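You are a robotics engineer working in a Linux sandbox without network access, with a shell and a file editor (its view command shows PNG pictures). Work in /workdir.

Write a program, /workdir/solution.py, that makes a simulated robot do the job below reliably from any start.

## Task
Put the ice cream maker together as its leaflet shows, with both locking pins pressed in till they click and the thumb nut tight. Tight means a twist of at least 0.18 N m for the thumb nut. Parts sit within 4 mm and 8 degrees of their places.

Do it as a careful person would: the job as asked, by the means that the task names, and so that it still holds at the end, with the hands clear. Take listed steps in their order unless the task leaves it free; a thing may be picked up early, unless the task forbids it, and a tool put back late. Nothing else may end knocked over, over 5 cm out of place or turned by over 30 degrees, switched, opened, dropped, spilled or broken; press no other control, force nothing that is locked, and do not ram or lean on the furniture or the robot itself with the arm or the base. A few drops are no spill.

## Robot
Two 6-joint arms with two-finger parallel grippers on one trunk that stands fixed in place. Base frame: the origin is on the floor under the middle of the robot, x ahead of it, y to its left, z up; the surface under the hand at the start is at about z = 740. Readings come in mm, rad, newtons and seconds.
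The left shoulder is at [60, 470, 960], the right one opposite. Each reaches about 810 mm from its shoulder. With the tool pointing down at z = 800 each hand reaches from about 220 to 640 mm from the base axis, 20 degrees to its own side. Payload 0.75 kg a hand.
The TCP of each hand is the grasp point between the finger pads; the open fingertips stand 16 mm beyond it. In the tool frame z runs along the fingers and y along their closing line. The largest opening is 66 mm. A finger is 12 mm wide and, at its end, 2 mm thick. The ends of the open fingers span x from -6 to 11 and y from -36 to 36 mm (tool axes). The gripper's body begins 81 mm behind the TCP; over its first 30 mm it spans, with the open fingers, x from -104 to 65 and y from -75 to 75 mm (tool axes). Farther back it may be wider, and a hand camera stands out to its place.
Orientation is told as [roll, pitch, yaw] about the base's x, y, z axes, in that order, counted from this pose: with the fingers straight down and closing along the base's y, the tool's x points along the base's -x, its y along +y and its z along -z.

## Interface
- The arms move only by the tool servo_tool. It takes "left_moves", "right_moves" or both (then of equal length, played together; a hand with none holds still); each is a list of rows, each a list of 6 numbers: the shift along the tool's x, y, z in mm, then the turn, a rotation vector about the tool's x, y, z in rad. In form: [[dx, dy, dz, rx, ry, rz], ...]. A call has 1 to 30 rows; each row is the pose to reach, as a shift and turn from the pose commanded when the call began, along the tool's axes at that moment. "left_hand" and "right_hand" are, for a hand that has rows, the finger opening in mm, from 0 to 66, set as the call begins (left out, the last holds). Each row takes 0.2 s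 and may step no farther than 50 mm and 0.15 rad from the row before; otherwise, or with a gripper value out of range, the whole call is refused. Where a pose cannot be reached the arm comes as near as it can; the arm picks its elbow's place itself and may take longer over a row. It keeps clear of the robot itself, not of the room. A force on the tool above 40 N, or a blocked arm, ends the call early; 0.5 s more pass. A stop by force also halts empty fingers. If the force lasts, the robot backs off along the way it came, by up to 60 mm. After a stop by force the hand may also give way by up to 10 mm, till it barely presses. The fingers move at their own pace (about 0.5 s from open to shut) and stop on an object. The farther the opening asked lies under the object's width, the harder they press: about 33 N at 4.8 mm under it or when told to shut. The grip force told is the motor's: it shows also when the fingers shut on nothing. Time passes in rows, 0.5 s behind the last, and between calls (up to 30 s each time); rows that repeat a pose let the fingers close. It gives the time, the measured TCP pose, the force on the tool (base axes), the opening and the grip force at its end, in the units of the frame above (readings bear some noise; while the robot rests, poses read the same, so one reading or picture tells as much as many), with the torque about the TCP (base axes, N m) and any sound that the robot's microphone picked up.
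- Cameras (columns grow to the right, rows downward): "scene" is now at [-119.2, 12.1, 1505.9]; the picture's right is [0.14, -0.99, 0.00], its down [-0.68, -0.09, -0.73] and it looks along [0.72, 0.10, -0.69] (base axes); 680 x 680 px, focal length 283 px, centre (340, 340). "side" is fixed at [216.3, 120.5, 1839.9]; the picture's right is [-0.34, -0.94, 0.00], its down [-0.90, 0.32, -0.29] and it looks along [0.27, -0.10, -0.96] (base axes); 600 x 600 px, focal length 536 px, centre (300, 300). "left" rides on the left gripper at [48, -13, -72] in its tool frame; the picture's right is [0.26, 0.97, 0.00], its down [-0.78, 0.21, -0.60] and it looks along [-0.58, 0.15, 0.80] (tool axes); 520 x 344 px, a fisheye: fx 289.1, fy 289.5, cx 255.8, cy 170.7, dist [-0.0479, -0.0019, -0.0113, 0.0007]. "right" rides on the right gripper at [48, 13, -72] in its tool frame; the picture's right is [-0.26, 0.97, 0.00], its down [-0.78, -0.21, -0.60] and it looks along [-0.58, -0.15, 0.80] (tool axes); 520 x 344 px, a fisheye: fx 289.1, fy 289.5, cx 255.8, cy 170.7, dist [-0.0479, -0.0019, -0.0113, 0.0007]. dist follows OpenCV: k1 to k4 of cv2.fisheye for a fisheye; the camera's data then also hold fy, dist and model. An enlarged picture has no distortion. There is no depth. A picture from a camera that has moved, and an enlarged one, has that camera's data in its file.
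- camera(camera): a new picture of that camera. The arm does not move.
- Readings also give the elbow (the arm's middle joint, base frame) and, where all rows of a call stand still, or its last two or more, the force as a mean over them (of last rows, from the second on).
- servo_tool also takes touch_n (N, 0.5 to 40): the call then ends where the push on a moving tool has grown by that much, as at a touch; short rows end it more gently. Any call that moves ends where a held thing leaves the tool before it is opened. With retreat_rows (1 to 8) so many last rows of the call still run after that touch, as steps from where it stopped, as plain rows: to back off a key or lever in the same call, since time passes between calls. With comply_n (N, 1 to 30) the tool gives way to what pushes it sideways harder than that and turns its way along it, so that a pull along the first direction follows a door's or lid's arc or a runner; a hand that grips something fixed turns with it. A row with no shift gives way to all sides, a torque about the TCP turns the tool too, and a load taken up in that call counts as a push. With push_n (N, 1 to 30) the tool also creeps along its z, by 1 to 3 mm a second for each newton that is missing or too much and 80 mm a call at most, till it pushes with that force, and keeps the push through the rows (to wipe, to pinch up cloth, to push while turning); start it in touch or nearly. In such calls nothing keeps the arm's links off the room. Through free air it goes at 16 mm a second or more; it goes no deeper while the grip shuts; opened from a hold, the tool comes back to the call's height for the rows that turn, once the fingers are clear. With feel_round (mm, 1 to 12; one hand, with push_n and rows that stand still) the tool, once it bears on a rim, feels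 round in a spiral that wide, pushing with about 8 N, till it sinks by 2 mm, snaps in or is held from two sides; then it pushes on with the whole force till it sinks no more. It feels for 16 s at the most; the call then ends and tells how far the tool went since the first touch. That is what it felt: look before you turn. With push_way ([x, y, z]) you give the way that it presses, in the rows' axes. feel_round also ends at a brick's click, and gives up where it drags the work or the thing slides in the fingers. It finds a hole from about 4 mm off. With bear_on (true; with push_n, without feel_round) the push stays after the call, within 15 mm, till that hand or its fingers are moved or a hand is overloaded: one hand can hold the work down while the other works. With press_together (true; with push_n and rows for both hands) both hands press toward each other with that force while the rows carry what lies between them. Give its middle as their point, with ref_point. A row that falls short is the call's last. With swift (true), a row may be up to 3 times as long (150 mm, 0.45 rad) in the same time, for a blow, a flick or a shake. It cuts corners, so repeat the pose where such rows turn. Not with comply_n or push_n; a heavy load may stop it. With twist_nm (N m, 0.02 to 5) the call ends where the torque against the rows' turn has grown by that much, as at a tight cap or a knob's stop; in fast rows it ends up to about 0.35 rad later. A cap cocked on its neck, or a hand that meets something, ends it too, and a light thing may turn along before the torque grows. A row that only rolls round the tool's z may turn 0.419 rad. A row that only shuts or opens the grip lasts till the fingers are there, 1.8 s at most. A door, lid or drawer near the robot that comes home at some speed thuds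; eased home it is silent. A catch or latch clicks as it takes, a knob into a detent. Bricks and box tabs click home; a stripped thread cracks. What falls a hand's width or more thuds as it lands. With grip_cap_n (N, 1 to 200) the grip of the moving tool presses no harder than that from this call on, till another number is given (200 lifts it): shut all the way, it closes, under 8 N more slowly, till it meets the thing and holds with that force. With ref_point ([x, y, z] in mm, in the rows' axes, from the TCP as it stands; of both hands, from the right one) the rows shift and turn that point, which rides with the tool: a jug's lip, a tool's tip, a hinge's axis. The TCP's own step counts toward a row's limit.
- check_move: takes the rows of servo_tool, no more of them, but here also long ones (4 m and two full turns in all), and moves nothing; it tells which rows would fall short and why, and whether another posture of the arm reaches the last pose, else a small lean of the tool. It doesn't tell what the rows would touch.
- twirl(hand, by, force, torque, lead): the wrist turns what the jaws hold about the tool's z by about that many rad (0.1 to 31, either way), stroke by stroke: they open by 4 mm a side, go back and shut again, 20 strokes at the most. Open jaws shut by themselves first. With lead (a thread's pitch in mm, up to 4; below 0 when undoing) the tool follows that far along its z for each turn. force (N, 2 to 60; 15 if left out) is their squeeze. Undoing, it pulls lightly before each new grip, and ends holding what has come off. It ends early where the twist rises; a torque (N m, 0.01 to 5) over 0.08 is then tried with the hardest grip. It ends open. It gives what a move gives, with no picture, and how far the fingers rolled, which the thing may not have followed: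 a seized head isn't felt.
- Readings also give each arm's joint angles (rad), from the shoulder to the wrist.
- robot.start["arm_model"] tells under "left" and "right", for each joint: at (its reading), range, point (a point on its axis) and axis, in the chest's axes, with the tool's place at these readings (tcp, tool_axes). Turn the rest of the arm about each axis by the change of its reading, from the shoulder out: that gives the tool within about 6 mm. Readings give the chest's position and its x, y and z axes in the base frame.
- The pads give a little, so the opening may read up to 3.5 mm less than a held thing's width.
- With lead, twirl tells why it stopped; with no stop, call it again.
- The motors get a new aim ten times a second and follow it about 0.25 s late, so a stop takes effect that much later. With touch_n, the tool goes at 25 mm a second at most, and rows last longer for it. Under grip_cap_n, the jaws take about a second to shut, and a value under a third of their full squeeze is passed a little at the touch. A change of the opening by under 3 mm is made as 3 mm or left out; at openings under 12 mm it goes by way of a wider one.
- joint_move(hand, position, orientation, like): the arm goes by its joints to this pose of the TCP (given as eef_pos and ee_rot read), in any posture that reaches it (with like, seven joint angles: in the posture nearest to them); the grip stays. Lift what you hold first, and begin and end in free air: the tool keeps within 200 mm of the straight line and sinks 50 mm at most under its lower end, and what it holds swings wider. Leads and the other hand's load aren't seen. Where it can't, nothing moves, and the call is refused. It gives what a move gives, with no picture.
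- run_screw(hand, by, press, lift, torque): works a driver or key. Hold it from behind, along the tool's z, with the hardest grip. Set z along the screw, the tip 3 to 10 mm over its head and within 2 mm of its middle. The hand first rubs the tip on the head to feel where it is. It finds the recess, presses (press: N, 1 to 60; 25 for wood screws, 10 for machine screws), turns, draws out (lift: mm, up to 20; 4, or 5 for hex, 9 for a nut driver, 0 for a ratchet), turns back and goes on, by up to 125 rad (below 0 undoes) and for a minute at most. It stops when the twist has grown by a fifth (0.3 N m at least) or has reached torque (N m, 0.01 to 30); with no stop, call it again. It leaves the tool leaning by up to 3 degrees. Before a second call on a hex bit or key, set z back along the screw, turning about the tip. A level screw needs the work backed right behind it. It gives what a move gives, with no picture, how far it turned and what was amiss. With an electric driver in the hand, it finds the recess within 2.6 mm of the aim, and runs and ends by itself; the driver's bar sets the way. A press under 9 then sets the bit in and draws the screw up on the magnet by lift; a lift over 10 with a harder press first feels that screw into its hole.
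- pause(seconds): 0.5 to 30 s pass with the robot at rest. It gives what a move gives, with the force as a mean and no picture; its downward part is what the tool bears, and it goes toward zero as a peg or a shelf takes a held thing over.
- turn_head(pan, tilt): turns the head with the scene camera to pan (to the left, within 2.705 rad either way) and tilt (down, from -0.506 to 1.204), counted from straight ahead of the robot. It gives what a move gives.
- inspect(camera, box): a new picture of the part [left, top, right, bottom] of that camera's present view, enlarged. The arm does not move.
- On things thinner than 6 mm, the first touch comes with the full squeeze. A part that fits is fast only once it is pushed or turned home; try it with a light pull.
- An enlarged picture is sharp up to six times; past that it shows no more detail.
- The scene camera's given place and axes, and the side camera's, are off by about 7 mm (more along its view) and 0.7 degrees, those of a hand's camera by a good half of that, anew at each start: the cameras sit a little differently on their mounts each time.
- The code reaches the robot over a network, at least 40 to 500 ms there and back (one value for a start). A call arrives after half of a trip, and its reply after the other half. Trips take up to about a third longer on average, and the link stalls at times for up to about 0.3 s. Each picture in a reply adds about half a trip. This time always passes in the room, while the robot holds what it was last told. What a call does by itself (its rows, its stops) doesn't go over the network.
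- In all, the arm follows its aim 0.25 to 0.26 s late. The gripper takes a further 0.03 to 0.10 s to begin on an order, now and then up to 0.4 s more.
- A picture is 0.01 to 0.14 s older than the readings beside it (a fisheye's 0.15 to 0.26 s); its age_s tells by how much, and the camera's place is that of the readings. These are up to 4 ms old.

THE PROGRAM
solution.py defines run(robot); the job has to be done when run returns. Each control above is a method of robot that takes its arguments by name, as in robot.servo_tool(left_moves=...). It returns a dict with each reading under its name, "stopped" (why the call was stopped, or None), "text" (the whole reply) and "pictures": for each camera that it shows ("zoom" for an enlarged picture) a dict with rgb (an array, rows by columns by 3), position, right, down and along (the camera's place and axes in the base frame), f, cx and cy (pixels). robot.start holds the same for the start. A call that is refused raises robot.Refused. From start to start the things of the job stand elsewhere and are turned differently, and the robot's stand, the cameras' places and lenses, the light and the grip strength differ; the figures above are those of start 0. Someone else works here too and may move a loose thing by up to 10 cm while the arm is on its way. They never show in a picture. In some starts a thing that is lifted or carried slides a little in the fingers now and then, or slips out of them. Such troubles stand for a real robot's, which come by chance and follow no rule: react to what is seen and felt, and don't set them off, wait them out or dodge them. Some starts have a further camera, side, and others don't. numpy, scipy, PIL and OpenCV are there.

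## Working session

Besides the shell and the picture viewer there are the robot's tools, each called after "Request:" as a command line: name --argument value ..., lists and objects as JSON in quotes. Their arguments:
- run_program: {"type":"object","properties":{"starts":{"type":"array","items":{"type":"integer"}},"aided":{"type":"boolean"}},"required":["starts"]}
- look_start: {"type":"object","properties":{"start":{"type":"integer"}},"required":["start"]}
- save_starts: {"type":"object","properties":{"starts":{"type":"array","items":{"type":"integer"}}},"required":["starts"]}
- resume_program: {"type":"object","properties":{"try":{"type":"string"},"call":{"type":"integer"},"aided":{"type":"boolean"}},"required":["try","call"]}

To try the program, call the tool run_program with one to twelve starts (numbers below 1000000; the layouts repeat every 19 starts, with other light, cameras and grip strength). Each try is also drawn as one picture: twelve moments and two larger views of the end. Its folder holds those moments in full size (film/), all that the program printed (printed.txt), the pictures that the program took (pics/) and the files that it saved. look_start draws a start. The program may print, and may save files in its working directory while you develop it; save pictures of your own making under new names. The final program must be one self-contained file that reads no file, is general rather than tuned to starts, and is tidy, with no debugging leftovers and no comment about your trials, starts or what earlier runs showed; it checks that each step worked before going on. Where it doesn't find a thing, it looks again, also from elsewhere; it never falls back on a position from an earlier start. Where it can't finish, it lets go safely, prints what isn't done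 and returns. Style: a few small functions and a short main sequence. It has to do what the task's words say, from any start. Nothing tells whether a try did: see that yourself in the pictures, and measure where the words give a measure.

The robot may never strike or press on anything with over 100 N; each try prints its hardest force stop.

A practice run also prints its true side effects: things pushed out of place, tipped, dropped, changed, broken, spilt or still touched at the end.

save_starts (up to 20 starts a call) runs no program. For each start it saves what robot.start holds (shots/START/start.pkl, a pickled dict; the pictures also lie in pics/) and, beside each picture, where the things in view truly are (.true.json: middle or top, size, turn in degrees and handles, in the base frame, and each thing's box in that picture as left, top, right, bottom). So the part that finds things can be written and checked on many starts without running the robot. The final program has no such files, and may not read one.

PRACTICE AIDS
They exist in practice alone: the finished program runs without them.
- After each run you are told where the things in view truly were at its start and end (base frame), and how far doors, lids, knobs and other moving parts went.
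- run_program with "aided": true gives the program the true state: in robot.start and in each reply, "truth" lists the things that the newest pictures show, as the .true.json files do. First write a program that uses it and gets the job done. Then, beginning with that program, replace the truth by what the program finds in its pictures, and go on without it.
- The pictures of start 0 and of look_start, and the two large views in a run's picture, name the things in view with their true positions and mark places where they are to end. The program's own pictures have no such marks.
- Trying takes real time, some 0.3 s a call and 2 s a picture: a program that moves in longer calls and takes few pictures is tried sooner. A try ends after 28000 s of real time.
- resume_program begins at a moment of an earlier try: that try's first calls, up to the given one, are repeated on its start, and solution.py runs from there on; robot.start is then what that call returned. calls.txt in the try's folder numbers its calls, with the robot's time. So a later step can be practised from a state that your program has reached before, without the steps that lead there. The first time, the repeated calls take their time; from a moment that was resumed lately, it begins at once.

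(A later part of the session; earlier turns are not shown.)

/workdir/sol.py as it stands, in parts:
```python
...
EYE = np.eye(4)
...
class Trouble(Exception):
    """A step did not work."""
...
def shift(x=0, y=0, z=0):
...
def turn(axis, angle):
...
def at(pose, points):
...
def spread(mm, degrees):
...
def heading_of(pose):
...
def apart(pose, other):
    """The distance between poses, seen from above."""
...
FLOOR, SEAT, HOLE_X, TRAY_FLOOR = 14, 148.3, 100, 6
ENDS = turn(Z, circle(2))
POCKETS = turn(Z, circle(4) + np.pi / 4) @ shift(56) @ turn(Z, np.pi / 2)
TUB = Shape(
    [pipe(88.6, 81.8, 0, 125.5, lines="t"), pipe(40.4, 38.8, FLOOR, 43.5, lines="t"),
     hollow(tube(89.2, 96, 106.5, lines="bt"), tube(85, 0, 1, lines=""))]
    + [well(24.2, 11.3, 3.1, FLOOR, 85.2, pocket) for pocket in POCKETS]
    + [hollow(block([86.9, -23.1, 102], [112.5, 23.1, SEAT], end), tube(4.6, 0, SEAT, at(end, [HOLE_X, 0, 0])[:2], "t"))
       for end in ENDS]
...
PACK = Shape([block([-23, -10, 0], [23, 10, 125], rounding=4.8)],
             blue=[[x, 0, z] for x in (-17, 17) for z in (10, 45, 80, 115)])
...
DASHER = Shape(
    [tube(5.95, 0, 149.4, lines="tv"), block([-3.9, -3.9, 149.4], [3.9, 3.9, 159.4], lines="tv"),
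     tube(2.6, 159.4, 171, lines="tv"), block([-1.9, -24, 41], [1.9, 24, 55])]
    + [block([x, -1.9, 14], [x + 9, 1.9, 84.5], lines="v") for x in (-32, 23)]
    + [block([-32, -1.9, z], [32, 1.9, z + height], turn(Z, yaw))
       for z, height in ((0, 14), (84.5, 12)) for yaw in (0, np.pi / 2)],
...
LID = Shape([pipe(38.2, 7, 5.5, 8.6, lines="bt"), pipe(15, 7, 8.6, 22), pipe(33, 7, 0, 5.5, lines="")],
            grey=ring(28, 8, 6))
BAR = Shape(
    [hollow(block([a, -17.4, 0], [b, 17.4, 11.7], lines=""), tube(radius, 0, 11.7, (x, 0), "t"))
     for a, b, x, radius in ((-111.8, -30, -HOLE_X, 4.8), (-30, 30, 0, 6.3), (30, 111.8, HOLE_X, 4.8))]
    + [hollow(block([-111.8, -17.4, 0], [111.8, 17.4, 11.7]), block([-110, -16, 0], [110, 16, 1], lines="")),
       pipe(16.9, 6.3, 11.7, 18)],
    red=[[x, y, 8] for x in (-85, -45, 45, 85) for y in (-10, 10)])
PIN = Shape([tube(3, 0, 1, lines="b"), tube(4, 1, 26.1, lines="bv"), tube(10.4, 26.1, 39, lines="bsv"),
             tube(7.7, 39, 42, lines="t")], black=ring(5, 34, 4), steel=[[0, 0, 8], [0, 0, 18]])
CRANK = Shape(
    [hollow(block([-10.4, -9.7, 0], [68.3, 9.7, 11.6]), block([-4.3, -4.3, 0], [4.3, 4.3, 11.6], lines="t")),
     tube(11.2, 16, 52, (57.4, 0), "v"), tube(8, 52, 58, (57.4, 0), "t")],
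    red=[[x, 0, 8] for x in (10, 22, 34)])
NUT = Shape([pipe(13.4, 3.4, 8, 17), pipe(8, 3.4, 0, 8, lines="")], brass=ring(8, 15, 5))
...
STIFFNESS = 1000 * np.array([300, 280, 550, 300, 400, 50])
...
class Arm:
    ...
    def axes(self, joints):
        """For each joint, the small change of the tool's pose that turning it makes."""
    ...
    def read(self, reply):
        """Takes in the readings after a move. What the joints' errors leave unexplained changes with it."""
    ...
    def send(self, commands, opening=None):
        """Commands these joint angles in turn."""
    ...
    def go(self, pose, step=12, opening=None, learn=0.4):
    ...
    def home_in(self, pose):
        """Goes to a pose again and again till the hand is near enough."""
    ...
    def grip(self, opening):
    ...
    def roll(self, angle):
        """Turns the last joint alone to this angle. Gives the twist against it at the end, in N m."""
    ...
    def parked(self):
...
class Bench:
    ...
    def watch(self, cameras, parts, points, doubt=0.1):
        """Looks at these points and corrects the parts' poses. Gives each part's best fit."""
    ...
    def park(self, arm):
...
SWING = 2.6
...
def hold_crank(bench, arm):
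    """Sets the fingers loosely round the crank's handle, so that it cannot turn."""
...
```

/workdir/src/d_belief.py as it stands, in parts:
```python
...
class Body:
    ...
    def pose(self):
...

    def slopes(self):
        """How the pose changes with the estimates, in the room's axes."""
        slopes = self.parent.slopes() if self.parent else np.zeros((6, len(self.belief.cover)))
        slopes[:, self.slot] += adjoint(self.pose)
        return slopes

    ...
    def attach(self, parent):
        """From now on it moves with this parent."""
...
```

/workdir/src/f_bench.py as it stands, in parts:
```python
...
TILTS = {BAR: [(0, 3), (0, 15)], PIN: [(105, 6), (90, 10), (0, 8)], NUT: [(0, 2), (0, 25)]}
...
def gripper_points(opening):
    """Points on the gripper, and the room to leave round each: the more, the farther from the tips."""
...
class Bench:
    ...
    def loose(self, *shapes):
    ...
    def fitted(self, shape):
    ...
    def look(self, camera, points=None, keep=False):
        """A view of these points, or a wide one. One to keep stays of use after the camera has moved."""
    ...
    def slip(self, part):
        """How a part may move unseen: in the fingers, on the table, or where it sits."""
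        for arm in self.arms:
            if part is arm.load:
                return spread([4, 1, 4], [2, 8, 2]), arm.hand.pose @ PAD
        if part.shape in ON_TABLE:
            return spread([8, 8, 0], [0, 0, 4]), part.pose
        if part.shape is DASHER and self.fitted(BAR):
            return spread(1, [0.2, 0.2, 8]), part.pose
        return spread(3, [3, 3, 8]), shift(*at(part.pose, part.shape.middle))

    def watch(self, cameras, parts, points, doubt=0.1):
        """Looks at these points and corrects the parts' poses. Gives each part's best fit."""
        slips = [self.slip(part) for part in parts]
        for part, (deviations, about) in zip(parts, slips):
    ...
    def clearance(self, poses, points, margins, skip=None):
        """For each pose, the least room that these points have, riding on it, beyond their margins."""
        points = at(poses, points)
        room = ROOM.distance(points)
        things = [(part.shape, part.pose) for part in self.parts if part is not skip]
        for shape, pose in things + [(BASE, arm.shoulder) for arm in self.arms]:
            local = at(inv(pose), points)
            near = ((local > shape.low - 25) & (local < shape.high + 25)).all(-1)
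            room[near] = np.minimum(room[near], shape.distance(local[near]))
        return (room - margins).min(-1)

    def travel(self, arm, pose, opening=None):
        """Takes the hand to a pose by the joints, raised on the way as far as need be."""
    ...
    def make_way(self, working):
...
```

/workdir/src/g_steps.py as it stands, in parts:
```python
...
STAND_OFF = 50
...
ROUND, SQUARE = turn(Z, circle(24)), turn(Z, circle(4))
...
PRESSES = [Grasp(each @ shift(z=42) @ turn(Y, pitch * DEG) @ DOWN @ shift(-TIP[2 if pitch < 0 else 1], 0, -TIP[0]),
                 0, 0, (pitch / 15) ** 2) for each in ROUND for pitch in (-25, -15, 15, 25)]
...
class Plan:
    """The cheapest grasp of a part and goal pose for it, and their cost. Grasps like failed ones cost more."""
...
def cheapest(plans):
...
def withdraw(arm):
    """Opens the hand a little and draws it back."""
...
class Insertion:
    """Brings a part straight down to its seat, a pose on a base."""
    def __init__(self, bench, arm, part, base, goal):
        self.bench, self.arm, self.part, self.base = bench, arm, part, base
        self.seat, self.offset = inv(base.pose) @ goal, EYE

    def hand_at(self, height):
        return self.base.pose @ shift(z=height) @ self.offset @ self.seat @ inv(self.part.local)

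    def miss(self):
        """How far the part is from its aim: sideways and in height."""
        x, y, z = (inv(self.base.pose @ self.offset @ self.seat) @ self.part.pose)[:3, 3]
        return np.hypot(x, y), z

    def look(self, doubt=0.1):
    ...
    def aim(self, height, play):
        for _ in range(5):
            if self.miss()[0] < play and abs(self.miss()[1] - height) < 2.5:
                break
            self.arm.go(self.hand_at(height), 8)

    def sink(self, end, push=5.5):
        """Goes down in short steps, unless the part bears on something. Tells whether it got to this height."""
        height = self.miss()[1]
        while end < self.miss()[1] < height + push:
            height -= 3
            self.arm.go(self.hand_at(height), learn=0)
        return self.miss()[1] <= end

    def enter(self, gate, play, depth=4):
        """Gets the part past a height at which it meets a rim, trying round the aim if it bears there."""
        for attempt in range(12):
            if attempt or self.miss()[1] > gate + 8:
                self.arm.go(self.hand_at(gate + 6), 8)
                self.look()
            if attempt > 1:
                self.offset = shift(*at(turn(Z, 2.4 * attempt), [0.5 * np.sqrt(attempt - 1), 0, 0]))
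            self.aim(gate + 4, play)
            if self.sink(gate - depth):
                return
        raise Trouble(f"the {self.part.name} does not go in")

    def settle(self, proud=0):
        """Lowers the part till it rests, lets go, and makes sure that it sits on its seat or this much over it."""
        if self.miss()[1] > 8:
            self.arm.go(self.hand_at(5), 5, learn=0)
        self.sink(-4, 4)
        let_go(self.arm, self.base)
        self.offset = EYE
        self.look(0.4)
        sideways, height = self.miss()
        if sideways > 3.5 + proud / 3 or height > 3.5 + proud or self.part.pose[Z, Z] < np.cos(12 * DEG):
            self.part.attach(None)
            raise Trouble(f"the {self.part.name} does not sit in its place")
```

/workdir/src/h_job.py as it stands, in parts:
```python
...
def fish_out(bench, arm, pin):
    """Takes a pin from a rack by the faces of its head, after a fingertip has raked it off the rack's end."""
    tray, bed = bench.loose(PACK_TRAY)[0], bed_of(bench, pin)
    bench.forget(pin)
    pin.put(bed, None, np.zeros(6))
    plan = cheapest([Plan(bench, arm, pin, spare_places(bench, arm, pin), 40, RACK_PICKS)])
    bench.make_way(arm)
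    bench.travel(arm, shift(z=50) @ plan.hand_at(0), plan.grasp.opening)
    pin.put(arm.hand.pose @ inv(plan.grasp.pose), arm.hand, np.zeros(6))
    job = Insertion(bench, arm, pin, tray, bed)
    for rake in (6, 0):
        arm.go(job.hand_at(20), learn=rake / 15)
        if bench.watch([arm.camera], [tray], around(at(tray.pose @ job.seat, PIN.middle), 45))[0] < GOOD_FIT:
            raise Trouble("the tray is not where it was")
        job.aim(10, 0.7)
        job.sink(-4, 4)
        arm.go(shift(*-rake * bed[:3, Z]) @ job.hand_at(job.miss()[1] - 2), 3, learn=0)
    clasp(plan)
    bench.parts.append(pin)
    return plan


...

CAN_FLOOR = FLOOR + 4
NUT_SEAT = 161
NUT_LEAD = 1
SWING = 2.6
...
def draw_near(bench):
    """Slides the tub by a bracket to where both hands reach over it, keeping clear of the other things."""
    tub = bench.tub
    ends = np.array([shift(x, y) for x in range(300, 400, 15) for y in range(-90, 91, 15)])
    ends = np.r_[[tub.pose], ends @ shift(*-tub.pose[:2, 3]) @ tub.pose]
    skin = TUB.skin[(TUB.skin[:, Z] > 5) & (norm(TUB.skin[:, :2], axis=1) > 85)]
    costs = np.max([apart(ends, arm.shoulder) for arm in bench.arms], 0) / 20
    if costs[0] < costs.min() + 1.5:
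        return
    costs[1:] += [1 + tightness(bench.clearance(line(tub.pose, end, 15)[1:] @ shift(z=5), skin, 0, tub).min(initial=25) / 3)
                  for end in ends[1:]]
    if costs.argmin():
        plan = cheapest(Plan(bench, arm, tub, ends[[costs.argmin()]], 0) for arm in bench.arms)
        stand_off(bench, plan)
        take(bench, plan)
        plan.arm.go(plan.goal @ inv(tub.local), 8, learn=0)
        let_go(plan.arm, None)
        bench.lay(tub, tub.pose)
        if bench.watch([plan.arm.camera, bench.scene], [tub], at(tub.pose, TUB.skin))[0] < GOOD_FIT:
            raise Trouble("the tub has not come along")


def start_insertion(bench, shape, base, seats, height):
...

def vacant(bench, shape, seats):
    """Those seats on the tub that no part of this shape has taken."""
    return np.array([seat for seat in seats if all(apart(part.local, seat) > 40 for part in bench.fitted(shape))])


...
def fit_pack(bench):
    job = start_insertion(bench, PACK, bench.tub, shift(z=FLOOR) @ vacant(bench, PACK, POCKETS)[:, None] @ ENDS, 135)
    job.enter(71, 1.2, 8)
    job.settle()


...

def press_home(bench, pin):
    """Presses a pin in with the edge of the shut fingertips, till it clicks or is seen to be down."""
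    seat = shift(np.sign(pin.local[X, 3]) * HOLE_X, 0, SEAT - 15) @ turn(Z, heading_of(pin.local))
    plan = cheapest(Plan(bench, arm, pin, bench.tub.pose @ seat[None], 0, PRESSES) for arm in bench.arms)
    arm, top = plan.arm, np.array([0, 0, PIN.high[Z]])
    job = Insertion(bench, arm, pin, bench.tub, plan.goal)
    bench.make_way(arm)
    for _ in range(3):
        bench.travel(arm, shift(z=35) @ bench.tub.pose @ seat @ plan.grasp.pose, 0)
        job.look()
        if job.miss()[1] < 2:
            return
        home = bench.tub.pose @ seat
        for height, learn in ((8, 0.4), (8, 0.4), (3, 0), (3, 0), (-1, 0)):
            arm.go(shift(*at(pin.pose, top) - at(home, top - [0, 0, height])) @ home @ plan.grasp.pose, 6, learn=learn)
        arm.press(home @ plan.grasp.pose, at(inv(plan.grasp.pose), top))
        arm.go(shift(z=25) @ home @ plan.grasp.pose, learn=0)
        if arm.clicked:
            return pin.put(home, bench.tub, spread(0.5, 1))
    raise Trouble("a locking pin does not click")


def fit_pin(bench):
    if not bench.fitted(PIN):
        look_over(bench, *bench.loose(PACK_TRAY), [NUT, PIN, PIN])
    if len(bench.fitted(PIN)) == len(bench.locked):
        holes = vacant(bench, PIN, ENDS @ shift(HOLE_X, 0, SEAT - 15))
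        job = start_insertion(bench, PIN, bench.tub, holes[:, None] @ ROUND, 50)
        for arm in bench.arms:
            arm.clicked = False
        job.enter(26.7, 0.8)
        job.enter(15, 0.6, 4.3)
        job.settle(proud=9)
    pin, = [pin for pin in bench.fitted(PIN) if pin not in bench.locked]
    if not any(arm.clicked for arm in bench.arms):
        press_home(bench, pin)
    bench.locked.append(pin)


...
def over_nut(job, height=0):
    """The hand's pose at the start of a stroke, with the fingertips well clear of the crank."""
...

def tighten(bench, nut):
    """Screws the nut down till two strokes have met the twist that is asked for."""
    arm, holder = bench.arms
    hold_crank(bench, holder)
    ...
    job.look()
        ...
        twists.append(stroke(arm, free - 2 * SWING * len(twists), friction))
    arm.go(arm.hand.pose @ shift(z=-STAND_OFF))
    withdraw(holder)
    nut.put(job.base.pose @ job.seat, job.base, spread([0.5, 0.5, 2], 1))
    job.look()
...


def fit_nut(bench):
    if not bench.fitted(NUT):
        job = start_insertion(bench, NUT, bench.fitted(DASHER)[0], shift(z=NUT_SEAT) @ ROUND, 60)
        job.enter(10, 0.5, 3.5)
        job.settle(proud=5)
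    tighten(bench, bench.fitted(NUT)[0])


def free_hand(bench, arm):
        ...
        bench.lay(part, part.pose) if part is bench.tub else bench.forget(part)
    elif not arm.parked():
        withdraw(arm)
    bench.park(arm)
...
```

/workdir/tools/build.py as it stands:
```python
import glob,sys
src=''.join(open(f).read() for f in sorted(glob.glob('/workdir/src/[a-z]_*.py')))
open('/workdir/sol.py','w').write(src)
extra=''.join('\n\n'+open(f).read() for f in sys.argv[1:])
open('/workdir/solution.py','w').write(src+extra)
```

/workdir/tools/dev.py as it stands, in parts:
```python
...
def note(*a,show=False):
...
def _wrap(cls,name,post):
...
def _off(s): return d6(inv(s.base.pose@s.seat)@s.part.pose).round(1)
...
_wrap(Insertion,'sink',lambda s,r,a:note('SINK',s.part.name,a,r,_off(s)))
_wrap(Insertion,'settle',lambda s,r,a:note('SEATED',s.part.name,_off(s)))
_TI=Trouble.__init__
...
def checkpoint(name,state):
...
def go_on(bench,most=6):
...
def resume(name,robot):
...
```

```bash
cd /workdir && cat > tools/sub.py <<'E'
def sub(f,a,b):
    s=open('/workdir/src/'+f).read(); assert s.count(a)==1,(f,s.count(a),a); open('/workdir/src/'+f,'w').write(s.replace(a,b))
E
python3 - <<'E'
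import sys;sys.path.insert(0,'tools')
from sub import sub
# contents of a skipped part are skipped too
sub('d_belief.py','''    def slopes(self):
        """How the pose changes''','''    def rides_on(self, other):
        return self is other or (isinstance(self.parent, Body) and self.parent.rides_on(other))

    def slopes(self):
        """How the pose changes''')
sub('f_bench.py','for part in self.parts if part is not skip]','for part in self.parts if not part.rides_on(skip)]')
sub('f_bench.py','''            return spread(1, [0.2, 0.2, 8]), part.pose
        return spread(3, [3, 3, 8]), shift(*at(part.pose, part.shape.middle))
''','''            return spread(1, [0.2, 0.2, 8]), part.pose
        if part.shape is BAR and part.parent:
            return spread([4, 3, 1], 1), part.pose
        tilt = 10 if part.shape in TILTS and not part.parent else 3
        return spread(3, [tilt, tilt, 8]), shift(*at(part.pose, part.shape.middle))
''')
# insertion
sub('g_steps.py','''        self.seat, self.offset = inv(base.pose) @ goal, EYE

    def hand_at(self, height):
        return self.base.pose @ shift(z=height) @ self.offset @ self.seat @ inv(self.part.local)

    def miss(self):
        """How far the part is from its aim: sideways and in height."""
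        x, y, z = (inv(self.base.pose @ self.offset @ self.seat) @ self.part.pose)[:3, 3]
        return np.hypot(x, y), z
''','''        self.seat = inv(base.pose) @ goal

    def hand_at(self, height, aside=(0, 0)):
        return self.base.pose @ shift(*aside, height) @ self.seat @ inv(self.part.local)

    @property
    def offset(self):
        """Where the part is from its seat, in the base's axes."""
        return (inv(self.base.pose) @ self.part.pose - self.seat)[:3, 3]

    @property
    def height(self):
        return self.offset[Z]
''')
sub('g_steps.py','''            if self.miss()[0] < play and abs(self.miss()[1] - height) < 2.5:''','''            if norm(self.offset[:2]) < play and abs(self.height - height) < 2.5:''')
sub('g_steps.py','''        height = self.miss()[1]
        while end < self.miss()[1] < height + push:
            height -= 3
            self.arm.go(self.hand_at(height), learn=0)
        return self.miss()[1] <= end

    def enter(self, gate, play, depth=4):
        """Gets the part past a height at which it meets a rim, trying round the aim if it bears there."""
        for attempt in range(12):
            if attempt or self.miss()[1] > gate + 8:
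                self.arm.go(self.hand_at(gate + 6), 8)
                self.look()
            if attempt > 1:
                self.offset = shift(*at(turn(Z, 2.4 * attempt), [0.5 * np.sqrt(attempt - 1), 0, 0]))
            self.aim(gate + 4, play)
            if self.sink(gate - depth):
                return
''','''        height = self.height
        while end < self.height < height + push:
            height -= 3
            self.arm.go(self.hand_at(height), learn=0)
        return self.height <= end

    def rub(self, end, swing):
        """Slides the part to and fro on the rim that it bears on. Tells whether it has sunk to this height."""
        middle = np.zeros(2)
        for way in 2.4 * np.arange(8) + swing:
            if self.height > end:
                middle = np.clip(middle - 0.5 * self.offset[:2], -3, 3)
                self.arm.go(self.hand_at(self.height - 5, middle + swing * np.array([np.cos(way), np.sin(way)])), learn=0)
        return self.height <= end

    def enter(self, gate, play, depth=4):
        """Gets the part past a height at which it meets a rim, feeling round ever wider if it bears there."""
        for attempt, swing in enumerate((1.2, 2, 2.8, 3.6, 2.4)):
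            if attempt or self.height > gate + 8:
                self.arm.go(self.hand_at(gate + 6), 8)
                self.look()
            self.aim(gate + 4, play)
            if self.sink(gate - depth) or self.rub(gate - depth, swing):
                return
''')
sub('g_steps.py','''        if self.miss()[1] > 8:''','''        if self.height > 8:''')
sub('g_steps.py','''        self.offset = EYE
        self.look(0.4)
        sideways, height = self.miss()
        if sideways > 3.5 + proud / 3 or height > 3.5 + proud or''','''        self.look(0.4)
        if norm(self.offset[:2]) > 3.5 + proud / 3 or self.height > 3.5 + proud or''')
s=open('src/h_job.py').read().replace('job.miss()[1]','job.height');open('src/h_job.py','w').write(s)
# tub
sub('h_job.py','''    """Slides the tub by a bracket to where both hands reach over it, keeping clear of the other things."""
    tub = bench.tub
    ends = np.array([shift(x, y) for x in range(300, 400, 15) for y in range(-90, 91, 15)])
    ends = np.r_[[tub.pose], ends @ shift(*-tub.pose[:2, 3]) @ tub.pose]
    skin = TUB.skin[(TUB.skin[:, Z] > 5) & (norm(TUB.skin[:, :2], axis=1) > 85)]
    costs = np.max([apart(ends, arm.shoulder) for arm in bench.arms], 0) / 20
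''','''    """Slides the tub by a bracket to where both hands reach over it and it crowds no small part."""
    tub = bench.tub
    ends = np.array([shift(x, y) for x in range(300, 400, 15) for y in range(-90, 91, 15)])
    ends = np.r_[[tub.pose], ends @ shift(*-tub.pose[:2, 3]) @ tub.pose]
    skin = TUB.skin[(TUB.skin[:, Z] > 5) & (norm(TUB.skin[:, :2], axis=1) > 85)]
    costs = np.max([apart(ends, arm.shoulder) for arm in bench.arms], 0) / 20
    for part in bench.loose(PIN, NUT, LID, CRANK):
        gaps = norm((at(ends, skin) - at(part.pose, part.shape.middle))[..., :2], axis=-1).min(1)
        costs += np.maximum(0, ELBOW_ROOM - gaps) / 8 * (apart(part.pose, tub.pose) > 80)
''')
sub('h_job.py','''CAN_FLOOR = FLOOR + 4
''','''ELBOW_ROOM = 60
CAN_FLOOR = FLOOR + 4
''')
# pins
sub('h_job.py','''def vacant(bench, shape, seats):
    """Those seats on the tub that no part of this shape has taken."""
    return np.array([seat for seat in seats if all(apart(part.local, seat) > 40 for part in bench.fitted(shape))])
''','''def vacant(bench, shape, base, seats):
    """Those seats on a base that no part of this shape has taken."""
    return np.array([seat for seat in seats if all(apart(part.pose, base.pose @ seat) > 40 for part in bench.fitted(shape))])
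''')
sub('h_job.py','''    job = start_insertion(bench, PACK, bench.tub, shift(z=FLOOR) @ vacant(bench, PACK, POCKETS)[:, None] @ ENDS, 135)
''','''    pockets = vacant(bench, PACK, bench.tub, shift(z=FLOOR) @ POCKETS)
    job = start_insertion(bench, PACK, bench.tub, pockets[:, None] @ ENDS, 135)
''')
sub('h_job.py','''def press_home(bench, pin):
    """Presses a pin in with the edge of the shut fingertips, till it clicks or is seen to be down."""
    seat = shift(np.sign(pin.local[X, 3]) * HOLE_X, 0, SEAT - 15) @ turn(Z, heading_of(pin.local))
    plan = cheapest(Plan(bench, arm, pin, bench.tub.pose @ seat[None], 0, PRESSES) for arm in bench.arms)
    arm, top = plan.arm, np.array([0, 0, PIN.high[Z]])
    job = Insertion(bench, arm, pin, bench.tub, plan.goal)
    bench.make_way(arm)
    for _ in range(3):
        bench.travel(arm, shift(z=35) @ bench.tub.pose @ seat @ plan.grasp.pose, 0)
        job.look()
        if job.height < 2:
            return
        home = bench.tub.pose @ seat
''','''def home_of(bench, pin):
    """A pin's pose when it is pressed into the bracket that it is nearest to."""
    local = inv(bench.tub.pose) @ pin.pose
    return bench.tub.pose @ shift(np.sign(local[X, 3]) * HOLE_X, 0, SEAT - PIN_DEPTH) @ turn(Z, heading_of(local))


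def set_pin(bench):
    """Puts a pin through a hole of the bar, and with that draws the bar's hole over the bracket's."""
    bar, = bench.fitted(BAR)
    holes = vacant(bench, PIN, bar, ENDS @ shift(HOLE_X, 0, -PIN_DEPTH))
    job = start_insertion(bench, PIN, bar, holes[:, None] @ ROUND, 50)
    for arm in bench.arms:
        arm.clicked = False
    job.enter(PIN_DEPTH + 11.7, 0.8)
    job = Insertion(bench, job.arm, job.part, bench.tub, home_of(bench, job.part))
    job.enter(PIN_DEPTH, 0.8, 4.3)
    job.settle(proud=9)


def press_home(bench, pin):
    """Presses a pin in with the edge of the shut fingertips, till it clicks or is seen to be down."""
    plan = cheapest(Plan(bench, arm, pin, home_of(bench, pin)[None], 0, PRESSES) for arm in bench.arms)
    arm, top = plan.arm, np.array([0, 0, PIN.high[Z]])
    job = Insertion(bench, arm, pin, bench.tub, plan.goal)
    bench.make_way(arm)
    for _ in range(3):
        bench.travel(arm, shift(z=35) @ bench.tub.pose @ job.seat @ plan.grasp.pose, 0)
        job.look()
        if job.height < 2:
            return
        home = bench.tub.pose @ job.seat
''')
sub('h_job.py','''    raise Trouble("a locking pin does not click")''','''    pin.attach(None)
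    raise Trouble("a locking pin does not click")''')
sub('h_job.py','''        holes = vacant(bench, PIN, ENDS @ shift(HOLE_X, 0, SEAT - 15))
        job = start_insertion(bench, PIN, bench.tub, holes[:, None] @ ROUND, 50)
        for arm in bench.arms:
            arm.clicked = False
        job.enter(26.7, 0.8)
        job.enter(15, 0.6, 4.3)
        job.settle(proud=9)
''','''        set_pin(bench)
''')
sub('h_job.py','''NUT_SEAT = 161
''','''PIN_DEPTH = 15
NUT_SEAT = 161
''')
sub('h_job.py','''    if not bench.fitted(NUT):
        job = start_insertion(bench, NUT, bench.fitted(DASHER)[0], shift(z=NUT_SEAT) @ ROUND, 60)
        job.enter(10, 0.5, 3.5)
        job.settle(proud=5)
    tighten(bench, bench.fitted(NUT)[0])
''','''    if bench.fitted(NUT):
        return tighten(bench, *bench.fitted(NUT))
    job = start_insertion(bench, NUT, *bench.fitted(DASHER), shift(z=NUT_SEAT) @ ROUND, 60)
    job.enter(10, 0.5, 3.5)
    job.settle(proud=5)
''')
sub('h_job.py','''    arm.go(arm.hand.pose @ shift(z=-STAND_OFF))
    withdraw(holder)
''','''    ease_crank(job)
    arm.go(arm.hand.pose @ shift(z=-STAND_OFF))
    withdraw(holder)
''')
sub('h_job.py','''def tighten(bench, nut):''','''def ease_crank(job):
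    pass


def tighten(bench, nut):''')
sub('h_job.py','''    elif not arm.parked():
        withdraw(arm)''','''    elif bench.clearance(arm.hand.pose[None], *gripper_points(arm.opening))[0] < 15:
        withdraw(arm)''')
E
grep -n "miss()" src/*.py
python3 - <<'E'
s=open('/workdir/tools/dev.py').read()
s=s.replace("_wrap(Insertion,'settle'","_wrap(Insertion,'rub',lambda s,r,a:note('RUB',s.part.name,a,r,_off(s)))\n_wrap(Insertion,'settle'")
open('/workdir/tools/dev.py','w').write(s)
E
cat > e5.py <<'E'
def ease_crank(job):
    arm,b=job.arm,job.bench
    def show(t):
        b.robot.inspect(camera='scene',box=[320,420,380,480]);T={x['name']:x for x in b.robot.truth}
        b.robot.inspect(camera='scene',box=[200,300,500,600]) if 'dasher' not in T else 0;T={x['name']:x for x in b.robot.truth}
        note('EASE',t,[(n,T[n]['yaw']) for n in('thumb nut','dasher','hand crank','ice cream tub') if n in T],show=True)
    show('end')
    checkpoint('ease',b)
    arm.roll(0.);arm.home_in(shift(*over_nut(job)[:3,3]-arm.hand.pose[:3,3])@arm.hand.pose);arm.grip(0);show('gripped')
    for k in range(1,11):
        t=arm.roll(arm.command[5]-0.05);show('back %.2f twist %.2f'%(k*.05,t))
        if t<-0.2: break
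    arm.grip(35);show('open')
@guarded
def run(robot):
    b=resume('031_start133/ck_8_321.pkl',robot);go_on(b,3)
E
ls runs/031_start133/ck*; python3 tools/build.py tools/dev.py e5.py
```

```text
runs/031_start133/ck_0_32.pkl
runs/031_start133/ck_10_911.pkl
runs/031_start133/ck_12_995.pkl
runs/031_start133/ck_13_1033.pkl
runs/031_start133/ck_13_1047.pkl
runs/031_start133/ck_1_78.pkl
runs/031_start133/ck_2_111.pkl
runs/031_start133/ck_3_139.pkl
runs/031_start133/ck_4_165.pkl
runs/031_start133/ck_5_199.pkl
runs/031_start133/ck_6_237.pkl
runs/031_start133/ck_7_278.pkl
runs/031_start133/ck_8_321.pkl
runs/031_start133/ck_8_496.pkl
runs/031_start133/ck_8_664.pkl
runs/031_start133/ck_8_826.pkl
runs/031_start133/ck_trouble_1039.pkl
runs/031_start133/ck_trouble_480.pkl
runs/031_start133/ck_trouble_648.pkl
runs/031_start133/ck_trouble_810.pkl
```

Request:
resume_program --try "031_start133" --call 321 --aided true

```text
start 133: the program ran to its end; ended at 1725 s after 426 calls; force stops 0; side effects: none; picture: runs/032_start133/film.png
truly, at the start (base frame, mm): ice cream tub middle [461.0, 93.0, 818.0], turned -11.0 degrees; ice pack middle [542.0, 445.0, 808.0], turned 0.0 degrees; ice pack middle [629.0, 429.0, 802.0], turned -45.0 degrees; ice pack middle [541.0, 325.0, 808.0], turned 0.0 degrees; ice pack middle [541.0, 265.0, 808.0], turned 0.0 degrees; cream can middle [413.0, -277.0, 803.0], turned 59.0 degrees; dasher middle [560.0, -255.0, 831.0], turned -89.0 degrees; cream can lid middle [492.0, -122.0, 757.0], turned 22.0 degrees; cross bar middle [345.0, 423.0, 764.0], turned 114.0 degrees; hand crank middle [496.0, -248.0, 775.0], turned -96.0 degrees; locking pin middle [466.0, 381.0, 757.0], turned 26.0 degrees; locking pin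 middle [494.0, 451.0, 756.0], turned 90.0 degrees; thumb nut middle [451.0, 286.0, 754.0], turned 180.0 degrees; cream can tray middle [494.0, -196.0, 753.0], turned -89.0 degrees; ice pack tray middle [457.0, 356.0, 755.0], turned -90.0 degrees
truly, at the end (base frame, mm): ice cream tub middle [311.0, 21.0, 818.0], turned -2.0 degrees; ice pack middle [273.0, 63.0, 816.0], turned -137.0 degrees; ice pack middle [353.0, 58.0, 816.0], turned -47.0 degrees; ice pack middle [270.0, -19.0, 816.0], turned -47.0 degrees; ice pack middle [348.0, -21.0, 816.0], turned 43.0 degrees; cream can middle [311.0, 20.0, 811.0], turned 91.0 degrees; dasher middle [311.0, 21.0, 843.0], turned -10.0 degrees; cream can lid middle [311.0, 20.0, 873.0], turned 49.0 degrees; cross bar middle [311.0, 21.0, 896.0], turned -2.0 degrees; hand crank middle [283.0, 22.0, 935.0], turned 178.0 degrees; locking pin middle [410.0, 17.0, 894.0], turned 16.0 degrees; locking pin middle [211.0, 25.0, 894.0], turned 101.0 degrees; thumb nut middle [311.0, 21.0, 926.0], turned -2.0 degrees; ice pack tray middle [456.0, 354.0, 755.0], turned -91.0 degrees
PUT ASIDE locking pin
PUT ASIDE locking pin
EASE end [('thumb nut', -9.0), ('dasher', -15.0), ('hand crank', 173.0), ('ice cream tub', -2.0)]
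EASE gripped [('thumb nut', -8.0), ('dasher', -14.0), ('hand crank', 174.0), ('ice cream tub', -2.0)]
EASE back 0.05 twist -0.04 [('thumb nut', -5.0), ('dasher', -12.0), ('hand crank', 176.0), ('ice cream tub', -2.0)]
EASE back 0.10 twist -0.19 [('thumb nut', -3.0), ('dasher', -10.0), ('hand crank', 179.0), ('ice cream tub', -2.0)]
EASE back 0.15 twist -0.23 [('thumb nut', 0.0), ('dasher', -8.0), ('hand crank', 180.0), ('ice cream tub', -2.0)]
EASE open [('thumb nut', -2.0), ('dasher', -10.0), ('hand crank', 178.0), ('ice cream tub', -2.0)]
calls 426 pics 63 clock 1724.30 real 2125
```

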